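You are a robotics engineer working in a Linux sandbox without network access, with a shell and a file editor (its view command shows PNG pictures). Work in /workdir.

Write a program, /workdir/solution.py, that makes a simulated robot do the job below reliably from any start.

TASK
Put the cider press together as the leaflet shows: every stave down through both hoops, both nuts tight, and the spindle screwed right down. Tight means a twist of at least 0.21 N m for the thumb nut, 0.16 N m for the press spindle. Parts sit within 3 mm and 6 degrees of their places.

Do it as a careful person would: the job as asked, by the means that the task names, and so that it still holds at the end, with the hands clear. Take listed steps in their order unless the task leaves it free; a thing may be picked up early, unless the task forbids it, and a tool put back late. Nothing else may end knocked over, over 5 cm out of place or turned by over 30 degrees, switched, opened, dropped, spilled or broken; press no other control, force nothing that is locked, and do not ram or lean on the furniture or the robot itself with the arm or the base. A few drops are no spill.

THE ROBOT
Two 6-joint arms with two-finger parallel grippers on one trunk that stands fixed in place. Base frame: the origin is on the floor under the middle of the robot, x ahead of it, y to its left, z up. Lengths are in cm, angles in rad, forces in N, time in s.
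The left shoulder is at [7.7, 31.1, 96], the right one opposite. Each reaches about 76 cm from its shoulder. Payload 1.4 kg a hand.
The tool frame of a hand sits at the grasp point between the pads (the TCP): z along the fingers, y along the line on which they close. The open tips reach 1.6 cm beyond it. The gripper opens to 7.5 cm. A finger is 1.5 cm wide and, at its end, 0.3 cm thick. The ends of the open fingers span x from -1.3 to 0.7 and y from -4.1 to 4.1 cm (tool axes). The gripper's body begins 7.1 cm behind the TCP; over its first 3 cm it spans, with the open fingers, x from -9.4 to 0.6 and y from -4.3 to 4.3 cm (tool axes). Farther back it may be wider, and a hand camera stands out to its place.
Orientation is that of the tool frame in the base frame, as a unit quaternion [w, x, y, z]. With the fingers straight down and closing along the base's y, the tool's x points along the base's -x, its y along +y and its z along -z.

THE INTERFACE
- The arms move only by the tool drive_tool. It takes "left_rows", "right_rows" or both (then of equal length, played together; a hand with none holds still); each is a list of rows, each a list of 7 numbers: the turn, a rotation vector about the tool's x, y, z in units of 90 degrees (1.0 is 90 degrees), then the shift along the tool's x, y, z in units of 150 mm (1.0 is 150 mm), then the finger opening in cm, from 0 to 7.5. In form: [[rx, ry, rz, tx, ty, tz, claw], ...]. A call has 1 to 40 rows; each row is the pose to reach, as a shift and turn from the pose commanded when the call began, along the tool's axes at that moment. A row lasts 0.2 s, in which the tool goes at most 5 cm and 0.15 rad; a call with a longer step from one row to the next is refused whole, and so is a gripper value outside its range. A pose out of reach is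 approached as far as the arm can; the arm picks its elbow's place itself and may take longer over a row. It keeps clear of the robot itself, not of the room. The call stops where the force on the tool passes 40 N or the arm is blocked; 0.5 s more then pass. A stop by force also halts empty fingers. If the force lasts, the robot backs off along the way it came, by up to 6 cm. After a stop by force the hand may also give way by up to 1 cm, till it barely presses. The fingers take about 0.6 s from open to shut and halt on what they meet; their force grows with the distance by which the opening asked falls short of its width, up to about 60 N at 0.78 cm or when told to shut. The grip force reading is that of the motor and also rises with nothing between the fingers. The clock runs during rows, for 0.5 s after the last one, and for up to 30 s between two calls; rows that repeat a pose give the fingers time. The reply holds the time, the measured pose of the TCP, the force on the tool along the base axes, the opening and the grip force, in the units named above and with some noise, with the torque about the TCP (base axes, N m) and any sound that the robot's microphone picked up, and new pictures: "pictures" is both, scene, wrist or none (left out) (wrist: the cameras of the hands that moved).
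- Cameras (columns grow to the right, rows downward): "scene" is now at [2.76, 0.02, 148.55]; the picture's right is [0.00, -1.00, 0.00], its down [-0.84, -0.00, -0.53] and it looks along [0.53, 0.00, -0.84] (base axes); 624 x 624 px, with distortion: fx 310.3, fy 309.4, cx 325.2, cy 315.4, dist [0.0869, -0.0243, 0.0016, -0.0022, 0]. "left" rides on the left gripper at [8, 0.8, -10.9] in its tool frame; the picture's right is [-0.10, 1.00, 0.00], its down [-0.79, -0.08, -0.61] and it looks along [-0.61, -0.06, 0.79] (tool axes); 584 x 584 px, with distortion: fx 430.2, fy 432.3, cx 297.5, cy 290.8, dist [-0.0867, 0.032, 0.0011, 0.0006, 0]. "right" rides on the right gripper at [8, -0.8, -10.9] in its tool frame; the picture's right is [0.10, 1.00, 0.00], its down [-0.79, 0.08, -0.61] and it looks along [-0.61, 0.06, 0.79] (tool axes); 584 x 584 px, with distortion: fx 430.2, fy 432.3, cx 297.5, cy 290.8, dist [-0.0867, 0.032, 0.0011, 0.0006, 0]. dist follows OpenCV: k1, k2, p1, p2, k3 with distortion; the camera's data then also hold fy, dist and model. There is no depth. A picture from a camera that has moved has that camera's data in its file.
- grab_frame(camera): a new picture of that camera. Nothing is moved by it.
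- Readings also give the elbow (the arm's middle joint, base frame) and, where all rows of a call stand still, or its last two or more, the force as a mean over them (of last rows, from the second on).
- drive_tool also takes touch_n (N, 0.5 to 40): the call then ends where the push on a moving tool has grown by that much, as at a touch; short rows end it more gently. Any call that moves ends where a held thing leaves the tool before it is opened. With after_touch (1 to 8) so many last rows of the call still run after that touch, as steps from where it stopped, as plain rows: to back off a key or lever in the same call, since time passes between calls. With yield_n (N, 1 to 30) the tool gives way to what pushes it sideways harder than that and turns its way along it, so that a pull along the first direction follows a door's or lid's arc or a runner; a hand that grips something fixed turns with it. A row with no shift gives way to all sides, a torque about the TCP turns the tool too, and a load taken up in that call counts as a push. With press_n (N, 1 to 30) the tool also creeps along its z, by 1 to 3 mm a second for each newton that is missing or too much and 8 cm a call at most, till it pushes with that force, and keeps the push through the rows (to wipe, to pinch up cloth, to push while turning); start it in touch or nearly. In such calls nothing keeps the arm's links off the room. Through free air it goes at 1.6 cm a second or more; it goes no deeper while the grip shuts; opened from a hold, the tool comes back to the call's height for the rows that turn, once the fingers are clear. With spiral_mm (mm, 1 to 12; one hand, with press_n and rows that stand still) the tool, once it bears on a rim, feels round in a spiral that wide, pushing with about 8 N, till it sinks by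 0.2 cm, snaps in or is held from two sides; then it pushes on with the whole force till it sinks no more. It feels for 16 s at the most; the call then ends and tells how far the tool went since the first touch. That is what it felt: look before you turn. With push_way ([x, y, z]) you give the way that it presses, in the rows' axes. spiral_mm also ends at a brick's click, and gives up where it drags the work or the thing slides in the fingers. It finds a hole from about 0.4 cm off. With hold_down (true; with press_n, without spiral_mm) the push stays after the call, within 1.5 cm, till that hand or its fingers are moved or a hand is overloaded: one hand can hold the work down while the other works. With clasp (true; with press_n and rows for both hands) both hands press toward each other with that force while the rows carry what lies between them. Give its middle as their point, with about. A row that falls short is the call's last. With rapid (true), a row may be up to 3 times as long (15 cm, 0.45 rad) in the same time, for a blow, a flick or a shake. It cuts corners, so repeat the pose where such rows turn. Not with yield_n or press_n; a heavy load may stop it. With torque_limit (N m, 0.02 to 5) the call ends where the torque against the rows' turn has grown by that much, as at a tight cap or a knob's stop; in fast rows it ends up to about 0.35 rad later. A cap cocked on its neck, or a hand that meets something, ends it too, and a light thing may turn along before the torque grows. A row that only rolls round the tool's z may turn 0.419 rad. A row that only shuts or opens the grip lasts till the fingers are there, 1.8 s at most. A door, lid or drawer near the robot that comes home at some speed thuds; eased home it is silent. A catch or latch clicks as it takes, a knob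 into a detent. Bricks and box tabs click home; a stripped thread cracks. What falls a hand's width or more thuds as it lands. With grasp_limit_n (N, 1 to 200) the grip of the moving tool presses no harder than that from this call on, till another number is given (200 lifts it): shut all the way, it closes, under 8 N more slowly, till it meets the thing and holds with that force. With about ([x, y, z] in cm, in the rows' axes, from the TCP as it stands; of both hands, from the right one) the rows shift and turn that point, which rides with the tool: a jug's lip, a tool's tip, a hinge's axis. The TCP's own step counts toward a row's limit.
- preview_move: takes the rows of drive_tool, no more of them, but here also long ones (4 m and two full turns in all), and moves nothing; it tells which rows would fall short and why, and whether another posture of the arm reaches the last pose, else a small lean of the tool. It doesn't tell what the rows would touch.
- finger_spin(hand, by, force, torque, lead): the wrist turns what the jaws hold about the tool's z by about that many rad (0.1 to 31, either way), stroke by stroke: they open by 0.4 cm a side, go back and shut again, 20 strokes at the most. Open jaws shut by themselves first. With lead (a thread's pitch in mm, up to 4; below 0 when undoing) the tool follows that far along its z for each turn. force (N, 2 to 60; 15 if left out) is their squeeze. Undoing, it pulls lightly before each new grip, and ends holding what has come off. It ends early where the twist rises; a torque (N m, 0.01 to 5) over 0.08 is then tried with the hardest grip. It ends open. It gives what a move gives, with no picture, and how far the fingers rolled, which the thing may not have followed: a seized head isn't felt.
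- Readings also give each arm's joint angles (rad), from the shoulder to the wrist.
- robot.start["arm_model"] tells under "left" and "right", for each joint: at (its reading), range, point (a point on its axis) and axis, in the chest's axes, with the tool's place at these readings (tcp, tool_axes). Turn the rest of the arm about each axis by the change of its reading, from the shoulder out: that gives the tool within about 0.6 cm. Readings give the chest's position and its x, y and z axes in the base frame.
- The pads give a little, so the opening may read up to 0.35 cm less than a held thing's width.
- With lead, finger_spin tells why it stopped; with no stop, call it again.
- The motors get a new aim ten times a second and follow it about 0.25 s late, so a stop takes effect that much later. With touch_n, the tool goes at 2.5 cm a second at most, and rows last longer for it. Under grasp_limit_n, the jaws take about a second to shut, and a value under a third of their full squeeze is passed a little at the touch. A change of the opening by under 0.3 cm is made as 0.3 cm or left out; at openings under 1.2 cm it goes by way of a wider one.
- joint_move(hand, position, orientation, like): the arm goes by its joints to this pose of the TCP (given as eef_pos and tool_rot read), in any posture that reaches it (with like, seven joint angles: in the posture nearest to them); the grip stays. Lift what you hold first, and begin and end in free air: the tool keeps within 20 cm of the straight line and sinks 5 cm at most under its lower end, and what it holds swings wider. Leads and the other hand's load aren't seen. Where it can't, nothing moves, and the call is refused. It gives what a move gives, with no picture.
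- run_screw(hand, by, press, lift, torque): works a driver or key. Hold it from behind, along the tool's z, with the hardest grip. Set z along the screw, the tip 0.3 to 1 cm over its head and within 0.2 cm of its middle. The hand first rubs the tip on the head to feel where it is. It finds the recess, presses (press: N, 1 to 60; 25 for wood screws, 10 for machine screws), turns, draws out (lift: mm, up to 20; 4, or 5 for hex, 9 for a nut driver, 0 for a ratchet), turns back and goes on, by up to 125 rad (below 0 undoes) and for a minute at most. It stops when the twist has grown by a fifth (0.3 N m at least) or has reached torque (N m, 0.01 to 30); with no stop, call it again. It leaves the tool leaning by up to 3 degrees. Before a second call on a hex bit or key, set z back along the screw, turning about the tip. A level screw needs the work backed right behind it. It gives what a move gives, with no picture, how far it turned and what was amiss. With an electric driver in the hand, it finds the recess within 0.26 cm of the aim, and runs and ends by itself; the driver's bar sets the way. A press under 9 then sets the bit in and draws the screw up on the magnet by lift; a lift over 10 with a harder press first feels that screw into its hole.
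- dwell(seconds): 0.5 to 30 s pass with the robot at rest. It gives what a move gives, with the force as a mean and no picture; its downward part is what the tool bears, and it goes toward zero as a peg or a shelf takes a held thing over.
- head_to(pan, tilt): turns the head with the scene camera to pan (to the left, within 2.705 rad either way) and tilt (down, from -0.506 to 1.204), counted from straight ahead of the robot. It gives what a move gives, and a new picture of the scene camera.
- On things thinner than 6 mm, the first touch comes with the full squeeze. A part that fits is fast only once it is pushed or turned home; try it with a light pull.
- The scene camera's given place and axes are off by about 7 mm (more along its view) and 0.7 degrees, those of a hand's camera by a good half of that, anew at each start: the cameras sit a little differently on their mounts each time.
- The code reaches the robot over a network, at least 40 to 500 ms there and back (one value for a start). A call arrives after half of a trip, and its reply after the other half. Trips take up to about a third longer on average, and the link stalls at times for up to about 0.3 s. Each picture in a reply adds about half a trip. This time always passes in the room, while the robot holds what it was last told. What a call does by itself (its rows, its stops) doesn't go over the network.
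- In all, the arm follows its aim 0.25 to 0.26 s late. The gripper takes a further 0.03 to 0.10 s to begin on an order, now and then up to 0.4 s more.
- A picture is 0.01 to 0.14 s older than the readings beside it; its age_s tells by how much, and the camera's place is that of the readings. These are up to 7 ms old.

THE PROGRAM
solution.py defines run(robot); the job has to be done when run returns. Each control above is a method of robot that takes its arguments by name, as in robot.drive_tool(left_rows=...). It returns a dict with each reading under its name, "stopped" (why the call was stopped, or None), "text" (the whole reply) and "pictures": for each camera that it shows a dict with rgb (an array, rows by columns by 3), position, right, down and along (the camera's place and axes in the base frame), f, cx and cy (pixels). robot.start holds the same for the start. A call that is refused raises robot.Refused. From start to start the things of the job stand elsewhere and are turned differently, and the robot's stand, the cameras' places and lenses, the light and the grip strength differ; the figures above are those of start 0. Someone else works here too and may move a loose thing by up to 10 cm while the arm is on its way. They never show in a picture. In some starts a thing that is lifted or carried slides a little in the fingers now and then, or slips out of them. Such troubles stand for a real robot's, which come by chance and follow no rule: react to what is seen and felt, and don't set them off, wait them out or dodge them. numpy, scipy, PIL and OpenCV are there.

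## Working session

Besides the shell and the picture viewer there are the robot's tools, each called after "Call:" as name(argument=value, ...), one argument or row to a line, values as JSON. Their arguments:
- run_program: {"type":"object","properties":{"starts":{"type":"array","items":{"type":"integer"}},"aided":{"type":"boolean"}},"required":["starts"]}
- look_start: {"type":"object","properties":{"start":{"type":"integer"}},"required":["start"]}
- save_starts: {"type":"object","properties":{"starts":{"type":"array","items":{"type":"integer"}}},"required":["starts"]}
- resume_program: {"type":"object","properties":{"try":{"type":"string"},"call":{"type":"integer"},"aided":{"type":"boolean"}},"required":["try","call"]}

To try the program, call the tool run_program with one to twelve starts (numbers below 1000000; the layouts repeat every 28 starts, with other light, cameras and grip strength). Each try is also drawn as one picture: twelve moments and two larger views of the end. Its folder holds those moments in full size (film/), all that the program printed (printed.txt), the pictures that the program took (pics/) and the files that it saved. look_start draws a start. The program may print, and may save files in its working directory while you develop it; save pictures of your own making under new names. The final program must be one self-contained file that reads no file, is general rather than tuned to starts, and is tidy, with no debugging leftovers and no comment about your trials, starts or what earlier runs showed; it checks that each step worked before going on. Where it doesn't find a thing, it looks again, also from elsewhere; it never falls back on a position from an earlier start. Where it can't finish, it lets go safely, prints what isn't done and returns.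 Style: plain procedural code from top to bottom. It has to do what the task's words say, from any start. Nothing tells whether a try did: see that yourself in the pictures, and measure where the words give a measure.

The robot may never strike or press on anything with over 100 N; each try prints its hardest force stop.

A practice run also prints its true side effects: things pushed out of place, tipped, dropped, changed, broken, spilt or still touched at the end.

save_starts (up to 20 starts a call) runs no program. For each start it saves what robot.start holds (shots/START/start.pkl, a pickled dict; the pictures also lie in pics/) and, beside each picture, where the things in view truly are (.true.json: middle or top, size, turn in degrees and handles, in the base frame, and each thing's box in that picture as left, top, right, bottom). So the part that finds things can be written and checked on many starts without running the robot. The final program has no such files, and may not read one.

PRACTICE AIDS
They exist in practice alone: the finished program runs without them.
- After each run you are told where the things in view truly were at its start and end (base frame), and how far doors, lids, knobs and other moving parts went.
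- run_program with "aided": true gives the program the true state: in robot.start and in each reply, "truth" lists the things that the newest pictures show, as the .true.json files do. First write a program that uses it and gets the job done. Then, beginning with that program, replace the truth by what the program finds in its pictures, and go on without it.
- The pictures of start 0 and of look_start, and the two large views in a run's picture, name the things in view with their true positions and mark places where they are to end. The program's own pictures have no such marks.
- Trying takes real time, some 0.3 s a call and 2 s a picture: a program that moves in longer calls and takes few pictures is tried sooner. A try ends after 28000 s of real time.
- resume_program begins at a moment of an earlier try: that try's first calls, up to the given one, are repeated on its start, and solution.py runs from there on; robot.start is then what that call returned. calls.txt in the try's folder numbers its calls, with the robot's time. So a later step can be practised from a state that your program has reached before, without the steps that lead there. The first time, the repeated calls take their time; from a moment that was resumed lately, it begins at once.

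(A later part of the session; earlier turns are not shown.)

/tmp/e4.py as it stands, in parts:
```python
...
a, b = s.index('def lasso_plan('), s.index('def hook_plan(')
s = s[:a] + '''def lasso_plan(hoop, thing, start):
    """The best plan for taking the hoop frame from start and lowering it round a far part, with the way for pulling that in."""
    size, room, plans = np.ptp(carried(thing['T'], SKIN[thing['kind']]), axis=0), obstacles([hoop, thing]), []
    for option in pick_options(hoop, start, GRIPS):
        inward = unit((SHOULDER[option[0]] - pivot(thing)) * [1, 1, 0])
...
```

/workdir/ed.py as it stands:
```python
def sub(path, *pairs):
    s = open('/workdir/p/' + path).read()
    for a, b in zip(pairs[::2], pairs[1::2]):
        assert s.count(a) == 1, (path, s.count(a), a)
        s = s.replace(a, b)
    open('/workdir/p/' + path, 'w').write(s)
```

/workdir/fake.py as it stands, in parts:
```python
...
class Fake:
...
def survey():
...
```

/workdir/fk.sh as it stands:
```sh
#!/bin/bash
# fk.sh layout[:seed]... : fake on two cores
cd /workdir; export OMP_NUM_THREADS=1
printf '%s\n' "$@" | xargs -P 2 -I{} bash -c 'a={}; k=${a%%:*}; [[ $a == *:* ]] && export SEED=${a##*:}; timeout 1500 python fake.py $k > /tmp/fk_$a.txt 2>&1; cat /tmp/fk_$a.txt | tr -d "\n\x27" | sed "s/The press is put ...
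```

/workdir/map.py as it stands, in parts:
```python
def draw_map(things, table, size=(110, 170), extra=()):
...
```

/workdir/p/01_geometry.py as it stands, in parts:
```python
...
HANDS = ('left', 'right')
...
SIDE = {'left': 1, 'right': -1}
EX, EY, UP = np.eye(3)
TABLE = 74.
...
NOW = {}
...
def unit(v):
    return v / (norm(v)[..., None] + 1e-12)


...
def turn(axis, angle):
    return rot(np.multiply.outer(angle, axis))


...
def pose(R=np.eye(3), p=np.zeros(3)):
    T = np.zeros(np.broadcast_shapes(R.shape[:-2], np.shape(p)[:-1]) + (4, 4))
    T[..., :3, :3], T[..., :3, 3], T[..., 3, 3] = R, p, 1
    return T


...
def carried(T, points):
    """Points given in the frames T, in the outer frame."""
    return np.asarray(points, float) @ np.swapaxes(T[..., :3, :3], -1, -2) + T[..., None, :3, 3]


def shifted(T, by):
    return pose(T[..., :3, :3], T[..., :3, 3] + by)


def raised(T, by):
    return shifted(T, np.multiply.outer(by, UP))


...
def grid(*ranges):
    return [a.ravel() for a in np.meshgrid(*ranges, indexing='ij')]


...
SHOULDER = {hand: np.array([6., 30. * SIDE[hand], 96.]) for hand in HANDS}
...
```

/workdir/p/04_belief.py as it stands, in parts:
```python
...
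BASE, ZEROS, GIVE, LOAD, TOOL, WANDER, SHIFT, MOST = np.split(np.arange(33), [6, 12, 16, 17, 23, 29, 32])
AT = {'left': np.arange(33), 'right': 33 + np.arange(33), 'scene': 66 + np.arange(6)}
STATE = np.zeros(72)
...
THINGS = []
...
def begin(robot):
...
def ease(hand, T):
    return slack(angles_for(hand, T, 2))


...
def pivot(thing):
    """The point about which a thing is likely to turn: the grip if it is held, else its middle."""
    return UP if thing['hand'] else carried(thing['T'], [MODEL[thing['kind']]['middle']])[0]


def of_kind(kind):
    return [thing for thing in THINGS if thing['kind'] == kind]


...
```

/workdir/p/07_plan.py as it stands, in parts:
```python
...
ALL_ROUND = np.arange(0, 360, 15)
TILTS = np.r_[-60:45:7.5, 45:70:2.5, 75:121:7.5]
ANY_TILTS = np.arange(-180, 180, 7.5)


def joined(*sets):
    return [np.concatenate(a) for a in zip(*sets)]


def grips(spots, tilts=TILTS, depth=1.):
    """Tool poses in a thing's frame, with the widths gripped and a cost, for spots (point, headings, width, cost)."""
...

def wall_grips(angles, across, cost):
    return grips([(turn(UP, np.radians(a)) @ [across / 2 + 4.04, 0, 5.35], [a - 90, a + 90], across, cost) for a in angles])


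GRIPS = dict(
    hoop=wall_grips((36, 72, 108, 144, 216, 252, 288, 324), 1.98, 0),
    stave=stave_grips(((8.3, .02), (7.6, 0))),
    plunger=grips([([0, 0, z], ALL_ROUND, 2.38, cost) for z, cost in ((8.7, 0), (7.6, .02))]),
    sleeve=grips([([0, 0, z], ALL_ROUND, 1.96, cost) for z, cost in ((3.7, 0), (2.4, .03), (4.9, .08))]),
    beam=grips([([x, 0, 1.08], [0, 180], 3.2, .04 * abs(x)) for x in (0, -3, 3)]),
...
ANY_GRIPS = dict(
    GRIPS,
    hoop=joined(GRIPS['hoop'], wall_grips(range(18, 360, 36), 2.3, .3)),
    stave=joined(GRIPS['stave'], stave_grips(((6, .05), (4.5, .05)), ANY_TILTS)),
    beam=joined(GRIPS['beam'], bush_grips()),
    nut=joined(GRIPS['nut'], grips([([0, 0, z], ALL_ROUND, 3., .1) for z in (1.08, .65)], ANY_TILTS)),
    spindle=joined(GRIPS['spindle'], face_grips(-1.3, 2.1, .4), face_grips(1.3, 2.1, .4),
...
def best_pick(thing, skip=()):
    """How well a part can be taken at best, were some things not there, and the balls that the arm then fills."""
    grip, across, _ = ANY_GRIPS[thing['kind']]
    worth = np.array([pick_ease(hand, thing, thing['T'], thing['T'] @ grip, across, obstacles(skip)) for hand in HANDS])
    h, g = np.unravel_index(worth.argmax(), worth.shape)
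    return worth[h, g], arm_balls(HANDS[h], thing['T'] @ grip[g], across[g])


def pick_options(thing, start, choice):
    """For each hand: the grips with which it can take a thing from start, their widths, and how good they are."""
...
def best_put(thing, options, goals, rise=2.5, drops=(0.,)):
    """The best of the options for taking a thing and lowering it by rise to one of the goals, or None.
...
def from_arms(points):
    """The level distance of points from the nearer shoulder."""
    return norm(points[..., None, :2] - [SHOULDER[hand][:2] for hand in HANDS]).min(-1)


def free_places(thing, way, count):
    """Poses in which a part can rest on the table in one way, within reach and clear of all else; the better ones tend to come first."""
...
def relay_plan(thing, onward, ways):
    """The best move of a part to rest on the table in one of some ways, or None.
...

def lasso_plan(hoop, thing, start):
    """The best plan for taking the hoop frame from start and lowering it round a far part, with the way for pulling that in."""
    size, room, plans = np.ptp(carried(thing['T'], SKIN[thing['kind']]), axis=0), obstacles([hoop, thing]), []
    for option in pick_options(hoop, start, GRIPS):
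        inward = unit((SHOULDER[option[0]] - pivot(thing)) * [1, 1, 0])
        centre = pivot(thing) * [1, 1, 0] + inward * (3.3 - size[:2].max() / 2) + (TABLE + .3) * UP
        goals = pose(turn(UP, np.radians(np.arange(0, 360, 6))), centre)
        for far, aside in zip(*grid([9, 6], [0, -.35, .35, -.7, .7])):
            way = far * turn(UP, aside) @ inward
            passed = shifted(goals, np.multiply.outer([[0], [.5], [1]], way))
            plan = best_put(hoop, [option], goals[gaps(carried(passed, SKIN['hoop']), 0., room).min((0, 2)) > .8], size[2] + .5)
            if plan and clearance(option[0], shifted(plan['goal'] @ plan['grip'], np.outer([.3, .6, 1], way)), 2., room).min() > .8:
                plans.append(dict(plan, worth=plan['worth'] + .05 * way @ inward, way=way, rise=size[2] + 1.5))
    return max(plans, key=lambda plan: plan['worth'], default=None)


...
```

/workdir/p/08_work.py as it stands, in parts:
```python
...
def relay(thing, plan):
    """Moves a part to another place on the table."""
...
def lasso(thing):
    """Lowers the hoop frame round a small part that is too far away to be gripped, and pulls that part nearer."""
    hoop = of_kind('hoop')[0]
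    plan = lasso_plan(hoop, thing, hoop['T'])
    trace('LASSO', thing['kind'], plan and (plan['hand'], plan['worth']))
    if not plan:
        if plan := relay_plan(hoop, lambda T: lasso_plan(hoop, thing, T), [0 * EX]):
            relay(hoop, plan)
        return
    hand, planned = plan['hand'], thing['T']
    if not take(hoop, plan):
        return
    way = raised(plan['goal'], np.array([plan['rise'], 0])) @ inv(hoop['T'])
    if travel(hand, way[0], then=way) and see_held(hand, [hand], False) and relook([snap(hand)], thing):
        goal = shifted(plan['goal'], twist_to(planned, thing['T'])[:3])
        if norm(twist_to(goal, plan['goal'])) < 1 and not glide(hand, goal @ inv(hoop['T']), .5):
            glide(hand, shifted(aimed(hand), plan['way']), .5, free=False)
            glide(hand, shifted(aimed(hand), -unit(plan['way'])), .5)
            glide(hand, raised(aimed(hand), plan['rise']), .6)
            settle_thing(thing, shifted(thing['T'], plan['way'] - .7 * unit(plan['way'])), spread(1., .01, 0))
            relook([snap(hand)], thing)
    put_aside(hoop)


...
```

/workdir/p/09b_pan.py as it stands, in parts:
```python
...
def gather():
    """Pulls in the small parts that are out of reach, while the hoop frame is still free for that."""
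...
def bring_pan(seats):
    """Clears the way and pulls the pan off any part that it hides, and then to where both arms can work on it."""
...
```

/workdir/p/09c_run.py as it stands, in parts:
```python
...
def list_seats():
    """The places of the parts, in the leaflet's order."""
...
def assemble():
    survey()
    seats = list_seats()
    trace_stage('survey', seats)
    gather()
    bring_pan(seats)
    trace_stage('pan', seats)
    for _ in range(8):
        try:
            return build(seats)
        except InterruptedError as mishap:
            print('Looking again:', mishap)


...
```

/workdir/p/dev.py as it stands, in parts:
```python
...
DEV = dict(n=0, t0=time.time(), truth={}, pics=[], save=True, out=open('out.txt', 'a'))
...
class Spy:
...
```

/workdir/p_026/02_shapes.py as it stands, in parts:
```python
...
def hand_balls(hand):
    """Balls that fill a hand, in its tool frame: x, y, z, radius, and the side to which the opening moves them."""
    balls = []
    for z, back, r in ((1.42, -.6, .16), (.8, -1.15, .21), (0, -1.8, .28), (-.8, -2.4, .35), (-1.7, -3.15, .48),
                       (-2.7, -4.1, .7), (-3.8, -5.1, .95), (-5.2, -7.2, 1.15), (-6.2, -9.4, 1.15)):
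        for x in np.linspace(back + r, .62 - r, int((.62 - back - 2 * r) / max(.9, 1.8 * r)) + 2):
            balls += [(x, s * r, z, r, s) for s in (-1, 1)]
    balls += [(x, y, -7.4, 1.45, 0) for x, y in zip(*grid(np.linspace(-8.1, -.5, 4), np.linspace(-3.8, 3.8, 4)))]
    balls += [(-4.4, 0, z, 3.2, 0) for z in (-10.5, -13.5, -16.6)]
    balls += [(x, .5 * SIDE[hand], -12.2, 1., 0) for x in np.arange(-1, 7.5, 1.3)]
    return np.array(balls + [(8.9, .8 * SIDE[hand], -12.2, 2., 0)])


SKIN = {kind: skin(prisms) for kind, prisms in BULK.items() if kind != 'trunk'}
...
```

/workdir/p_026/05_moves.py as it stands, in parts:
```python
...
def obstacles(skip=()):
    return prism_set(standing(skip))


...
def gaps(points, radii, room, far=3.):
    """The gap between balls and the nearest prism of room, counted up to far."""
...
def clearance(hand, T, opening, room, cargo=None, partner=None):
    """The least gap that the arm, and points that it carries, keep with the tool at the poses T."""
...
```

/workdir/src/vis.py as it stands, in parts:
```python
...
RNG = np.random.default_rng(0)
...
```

```bash
cd /workdir; sed -i 's/\\n\\x27/\\n\\047/' fk.sh; cat > fs.py <<'EOF'
# the fake's state after the survey: fake_state(layout, seed)
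src = open('/workdir/fake.py').read().split('for K in map(int')[0]; exec(src)
def fake_state(k, seed):
    global K, SEED, RNG
    K, SEED = k, seed; RNG = np.random.default_rng(K + 100 * SEED); NOW.clear(); DEV.update(n=0, snaps=0, out=open('/dev/null', 'w'), cpu=0, maps=[])
    begin(Spy(Fake(K))); survey(); return list_seats()
print = _print
EOF
cat > t44.py <<'EOF'
exec(open('fs.py').read())
ims = []
for k, seed, kind in ((14, 1, 'nut'), (14, 4, 'nut'), (4, 2, 'sleeve')):
    fake_state(k, seed); hoop = of_kind('hoop')[0]; thing = max(of_kind(kind), key=lambda t: from_arms(pivot(t)))
    hand = 'right'; size, room = np.ptp(carried(thing['T'], SKIN[thing['kind']]), axis=0), obstacles([hoop, thing])
    inward = unit((SHOULDER[hand] - pivot(thing)) * [1, 1, 0])
    centre = pivot(thing) * [1, 1, 0] + inward * (3.3 - size[:2].max() / 2) + (TABLE + .3) * UP
    goals = pose(turn(UP, np.radians(np.arange(0, 360, 6))), centre)
    grip, across, cost = GRIPS['hoop']; g, j = grid(np.arange(len(grip)), np.arange(len(goals))); put = goals[j] @ grip[g]
    good = ease(hand, np.array([put, raised(put, size[2] + 2)])).min(0) > .04; good[good] = clearance(hand, put[good], 2.7, room) > .17
    print(k, seed, STATE[AT[hand][SHIFT]], 'pick', best_pick(thing, [o for o in THINGS if o is not thing])[0], 'puts', good.sum(), np.unique(np.round(np.degrees(np.arccos(-put[good][:, 2, 2])))))
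    for far, aside in zip(*grid([9, 6], [0, -.7, .7])):
        way = far * turn(UP, aside) @ inward
        passed = shifted(goals, np.multiply.outer([[0], [.5], [1]], way))
        c = clearance(hand, shifted(put[good], np.multiply.outer([[.3], [.6], [1]], way)), 2., room).min(0)
        print('  ', far, aside, (gaps(carried(passed, SKIN['hoop']), 0., room).min((0, 2)) > .8).sum(), (c > .8).sum(), end=';')
    print([(o[0], np.unique(np.round(np.degrees(np.arccos(-o[1][:, 2, 2]))))) for o in pick_options(hoop, hoop['T'], GRIPS)])
    places = free_places(hoop, 0 * EX, 250); ims.append(draw_map(THINGS, NOW['table'], extra=[('hoop', T) for T in places[:40]]))
cv2.imwrite('/workdir/v/a.png', np.hstack([ims[0], ims[2]]))
EOF
OMP_NUM_THREADS=1 python t44.py
```

```text
14 1 [-0.41 -0.03 0.60] pick -0.014292112925506938 puts 872 [55.00 58.00 60.00 62.00 65.00 68.00]
   9 0.0 60 520;   9 -0.7 60 368;   9 0.7 60 568;   6 0.0 60 568;   6 -0.7 60 568;   6 0.7 60 640;[('right', array([45.00, 48.00, 50.00, 52.00]))]
14 4 [-0.90 -0.20 0.76] pick -0.010252808876344575 puts 848 [55.00 58.00 60.00 62.00 65.00 68.00]
   9 0.0 60 512;   9 -0.7 60 288;   9 0.7 60 544;   6 0.0 60 552;   6 -0.7 60 552;   6 0.7 60 584;[('right', array([45.00, 48.00, 50.00, 52.00]))]
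4 2 [-0.78 0.08 0.38] pick -0.004856406449033533 puts 192 [60.00 62.00 65.00 68.00]
   9 0.0 0 80;   9 -0.7 0 24;   9 0.7 0 128;   6 0.0 0 128;   6 -0.7 0 48;   6 0.7 0 128;[('right', array([23.00, 30.00, 38.00, 45.00, 48.00, 50.00, 52.00]))]
```

View /workdir/v/a.png

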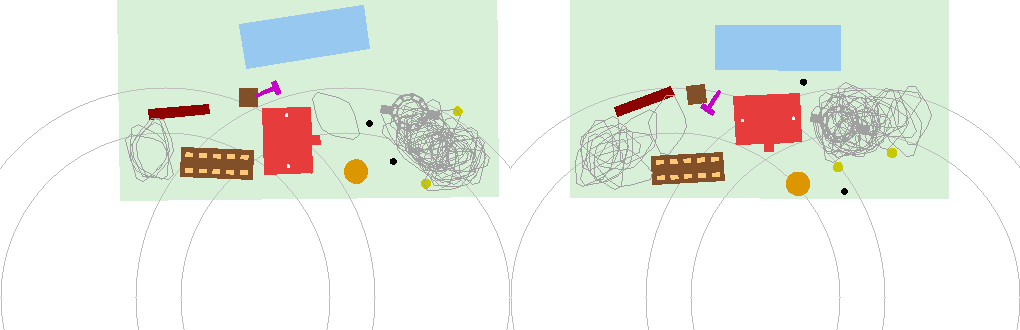

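```bash
cd /workdir; cat > /tmp/e7.py <<'EOF'
import sys; sys.path.insert(0, '/workdir')
from ed import sub
sub('02_shapes.py', "[(8.9, .8 * SIDE[hand], -12.2, 2., 0)]", "[(9., .8 * SIDE[hand], -12.2, 1.65, 0)]")
sub('07_plan.py', '''def wall_grips(angles, across, cost):
    return grips([(turn(UP, np.radians(a)) @ [across / 2 + 4.04, 0, 5.35], [a - 90, a + 90], across, cost) for a in angles])
''', '''def wall_grips(angles, across, cost, high=5.35, ahead=0., tilts=TILTS):
    """Grips on the upper hoop, with one finger inside it."""
    return grips([(turn(UP, np.radians(a)) @ [across / 2 + 4.04, s * ahead, high], [a + s * 90], across, cost)
                  for a in angles for s in (-1, 1)], tilts)
''',
"    hoop=wall_grips((36, 72, 108, 144, 216, 252, 288, 324), 1.98, 0),", "    hoop=wall_grips(FLATS, 1.98, 0),",
"ANY_TILTS = np.arange(-180, 180, 7.5)\n", "ANY_TILTS, FAR_TILTS = np.arange(-180, 180, 7.5), np.arange(48, 76, 2)\nFLATS = 36, 72, 108, 144, 216, 252, 288, 324\n",
"    hoop=joined(GRIPS['hoop'], wall_grips(range(18, 360, 36), 2.3, .3)),", "    hoop=joined(GRIPS['hoop'], wall_grips(range(18, 360, 36), 2.3, .3), wall_grips(FLATS, 1.98, .15, 5.65, .6, FAR_TILTS)),\n    sleeve=joined(GRIPS['sleeve'], grips([([0, 0, 5.15], ALL_ROUND, 1.96, .2)], FAR_TILTS, 1.25)),",
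"for z in (1.08, .65)], ANY_TILTS)),", "for z in (1.08, .65)], ANY_TILTS),\n               grips([([0, 0, 1.25], ALL_ROUND, 3., .2)], FAR_TILTS, 1.2)),",
'''def lasso_plan(hoop, thing, start):
    """The best plan for taking the hoop frame from start and lowering it round a far part, with the way for pulling that in."""
''', '''def lasso_plan(hoop, thing, options):
    """The best of the options for taking the hoop frame and lowering it round a far part, with the way for pulling that in."""
''', "    for option in pick_options(hoop, start, GRIPS):\n", "    for option in options:\n",
'''            plan = best_put(hoop, [option], goals[gaps(carried(passed, SKIN['hoop']), 0., room).min((0, 2)) > .8], size[2] + .5)
''', '''            plan = best_put(hoop, [option], goals[gaps(carried(passed, SKIN['hoop']), 0., room).min((0, 2)) > .8], size[2] + .5)
''',
'''                plans.append(dict(plan, worth=plan['worth'] + .05 * way @ inward, way=way, rise=size[2] + 1.5))
    return max(plans, key=lambda plan: plan['worth'], default=None)
''', '''                return dict(plan, way=way, rise=size[2] + 1.5)
    return None
''',
'''    size, room, plans = np.ptp(carried(thing['T'], SKIN[thing['kind']]), axis=0), obstacles([hoop, thing]), []
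''', '''    size, room = np.ptp(carried(thing['T'], SKIN[thing['kind']]), axis=0), obstacles([hoop, thing])
''', "The best of the options for taking the hoop frame and lowering", "A plan, out of some options, for taking the hoop frame and lowering",
'''        for far, aside in zip(*grid([9, 6], [0, -.35, .35, -.7, .7])):
''', '''        for far, aside in zip(*grid([9, 6], [0, -.35, .35, -.7, .7])) if best_put(hoop, [option], goals, size[2] + .5) else []:
''')
sub('08_work.py', '''    plan = lasso_plan(hoop, thing, hoop['T'])
''', '''    plan = lasso_plan(hoop, thing, pick_options(hoop, hoop['T'], ANY_GRIPS))
''', '''        if plan := relay_plan(hoop, lambda T: lasso_plan(hoop, thing, T), [0 * EX]):
            relay(hoop, plan)
''', '''        possible = lasso_plan(hoop, thing, [(hand, *ANY_GRIPS['hoop'][:2], -ANY_GRIPS['hoop'][2]) for hand in HANDS])
        if plan := possible and relay_plan(hoop, lambda T: lasso_plan(hoop, thing, pick_options(hoop, T, ANY_GRIPS)), [0 * EX]):
            relay(hoop, plan)
''')
sub('09c_run.py', "    gather()\n    bring_pan(seats)\n", "    gather()\n    bring_pan(seats)\n    gather()\n")
EOF
python /tmp/e7.py; cat > t44.py <<'EOF'
exec(open('fs.py').read())
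for k, seed, kind in ((14, 1, 'nut'), (14, 4, 'nut'), (14, 5, 'nut'), (14, 6, 'nut'), (4, 2, 'sleeve'), (4, 3, 'sleeve'), (9, 1, 'hoop')):
    fake_state(k, seed); hoop = of_kind('hoop')[0]; thing = max(of_kind(kind), key=lambda t: from_arms(pivot(t))); t = time.time()
    print(k, seed, STATE[AT['right'][SHIFT]], 'pick %.2f' % best_pick(thing, [o for o in THINGS if o is not thing])[0], end=' ')
    if kind != 'hoop':
        p = lasso_plan(hoop, thing, pick_options(hoop, hoop['T'], ANY_GRIPS)); print(p and (p['worth'], p['way'], np.degrees(np.arccos(-p['grip'][2, 2]))), end=' ')
        p = lasso_plan(hoop, thing, [(hand, *ANY_GRIPS['hoop'][:2], -ANY_GRIPS['hoop'][2]) for hand in HANDS]); print(bool(p), end=' ')
    print('%.1f s' % (time.time() - t))
EOF
OMP_NUM_THREADS=1 python t44.py
```

```text
14 1 [-0.41 -0.03 0.60] pick -0.01 (np.float64(0.633772400599304), array([-7.69, 4.67, 0.00]), np.float64(59.99999999999999)) True 0.9 s
14 4 [-0.90 -0.20 0.76] pick -0.01 (np.float64(0.633772400599304), array([-7.68, 4.69, 0.00]), np.float64(59.99999999999999)) True 0.7 s
14 5 [0.29 -0.34 0.40] pick -0.00 (np.float64(0.6531709151091198), array([-7.68, 4.69, 0.00]), np.float64(58.00000000000001)) True 0.7 s
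14 6 [-1.55 -0.24 1.02] pick -0.00 (np.float64(0.6228643214900885), array([-7.67, 4.72, 0.00]), np.float64(59.99999999999999)) True 0.8 s
4 2 [-0.78 0.08 0.38] pick 0.13 None False 1.3 s
4 3 [0.88 -0.29 0.47] pick 0.29 None False 1.3 s
9 1 [0.07 0.10 0.28] pick 0.33 0.1 s
```

```bash
cd /workdir; ls; ls p; wc -l p/*.py; cat mk.sh; cat fk.sh; ./mk.sh; wc solution.py
```

```text
ba0.py
ba1.py
ba2.py
ba3.py
ba4.py
ba_cams.pkl
ba_state.pkl
crop.py
d
d_bak
ed.py
ev.sh
f
fake.py
fb.pkl
fb.py
fk.sh
fs.py
lib.py
map.py
mk.sh
mont.py
montage.py
off.py
ov.py
p
p_023
p_026
pics
plot.py
runs
shots
solution.py
src
start0
t1.py
t10.py
t11.py
t12.py
t2.py
t20.py
t21.py
t22.py
t23.py
t24.py
t25.py
t26.py
t27.py
t28.py
t29.py
t3.py
t30.py
t31.py
t32.py
t33.py
t34.py
t35.py
t36.py
t37.py
t38.py
t39.py
t4.py
t40.py
t41.py
t42.py
t43.py
t44.py
t5.py
t6.py
t7.py
t8.py
t9.py
v
v1.py
wstat.py
01_geometry.py
02_shapes.py
03_edges.py
04_belief.py
05_moves.py
06_find.py
07_plan.py
07b_look.py
08_work.py
09_screw.py
09b_pan.py
09c_run.py
dev.py
x1.py
x2.py
x3.py
x4.py
x5.py
x6.py
x7.py
x8.py
x9.py
   176 p/01_geometry.py
   167 p/02_shapes.py
   198 p/03_edges.py
   300 p/04_belief.py
   237 p/05_moves.py
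   244 p/06_find.py
   246 p/07_plan.py
   143 p/07b_look.py
   287 p/08_work.py
   104 p/09_screw.py
   167 p/09b_pan.py
    87 p/09c_run.py
    93 p/dev.py
    37 p/x1.py
    63 p/x2.py
    16 p/x3.py
    47 p/x4.py
    40 p/x5.py
    22 p/x6.py
     4 p/x7.py
     7 p/x8.py
    23 p/x9.py
  2708 total
#!/bin/bash
# mk.sh files... : practice build
cd /workdir; cat p/0*.py p/dev.py "$@" > solution.py; python -c "import ast;ast.parse(open('solution.py').read())"; python -m pyflakes solution.py 2>/dev/null | head
#!/bin/bash
# fk.sh layout[:seed]... : fake on two cores
cd /workdir; export OMP_NUM_THREADS=1
printf '%s\n' "$@" | xargs -P 2 -I{} bash -c 'a={}; k=${a%%:*}; [[ $a == *:* ]] && export SEED=${a##*:}; timeout 1500 python fake.py $k > /tmp/fk_$a.txt 2>&1; cat /tmp/fk_$a.txt | tr -d "\n\047" | sed "s/The press is put together./OK/; s/fell \[\] //; s/reach 0//; s/fetch 0 //; s/lasso 0 //" | cut -c1-300; echo' | grep .
  2449  16114 123058 solution.py
```

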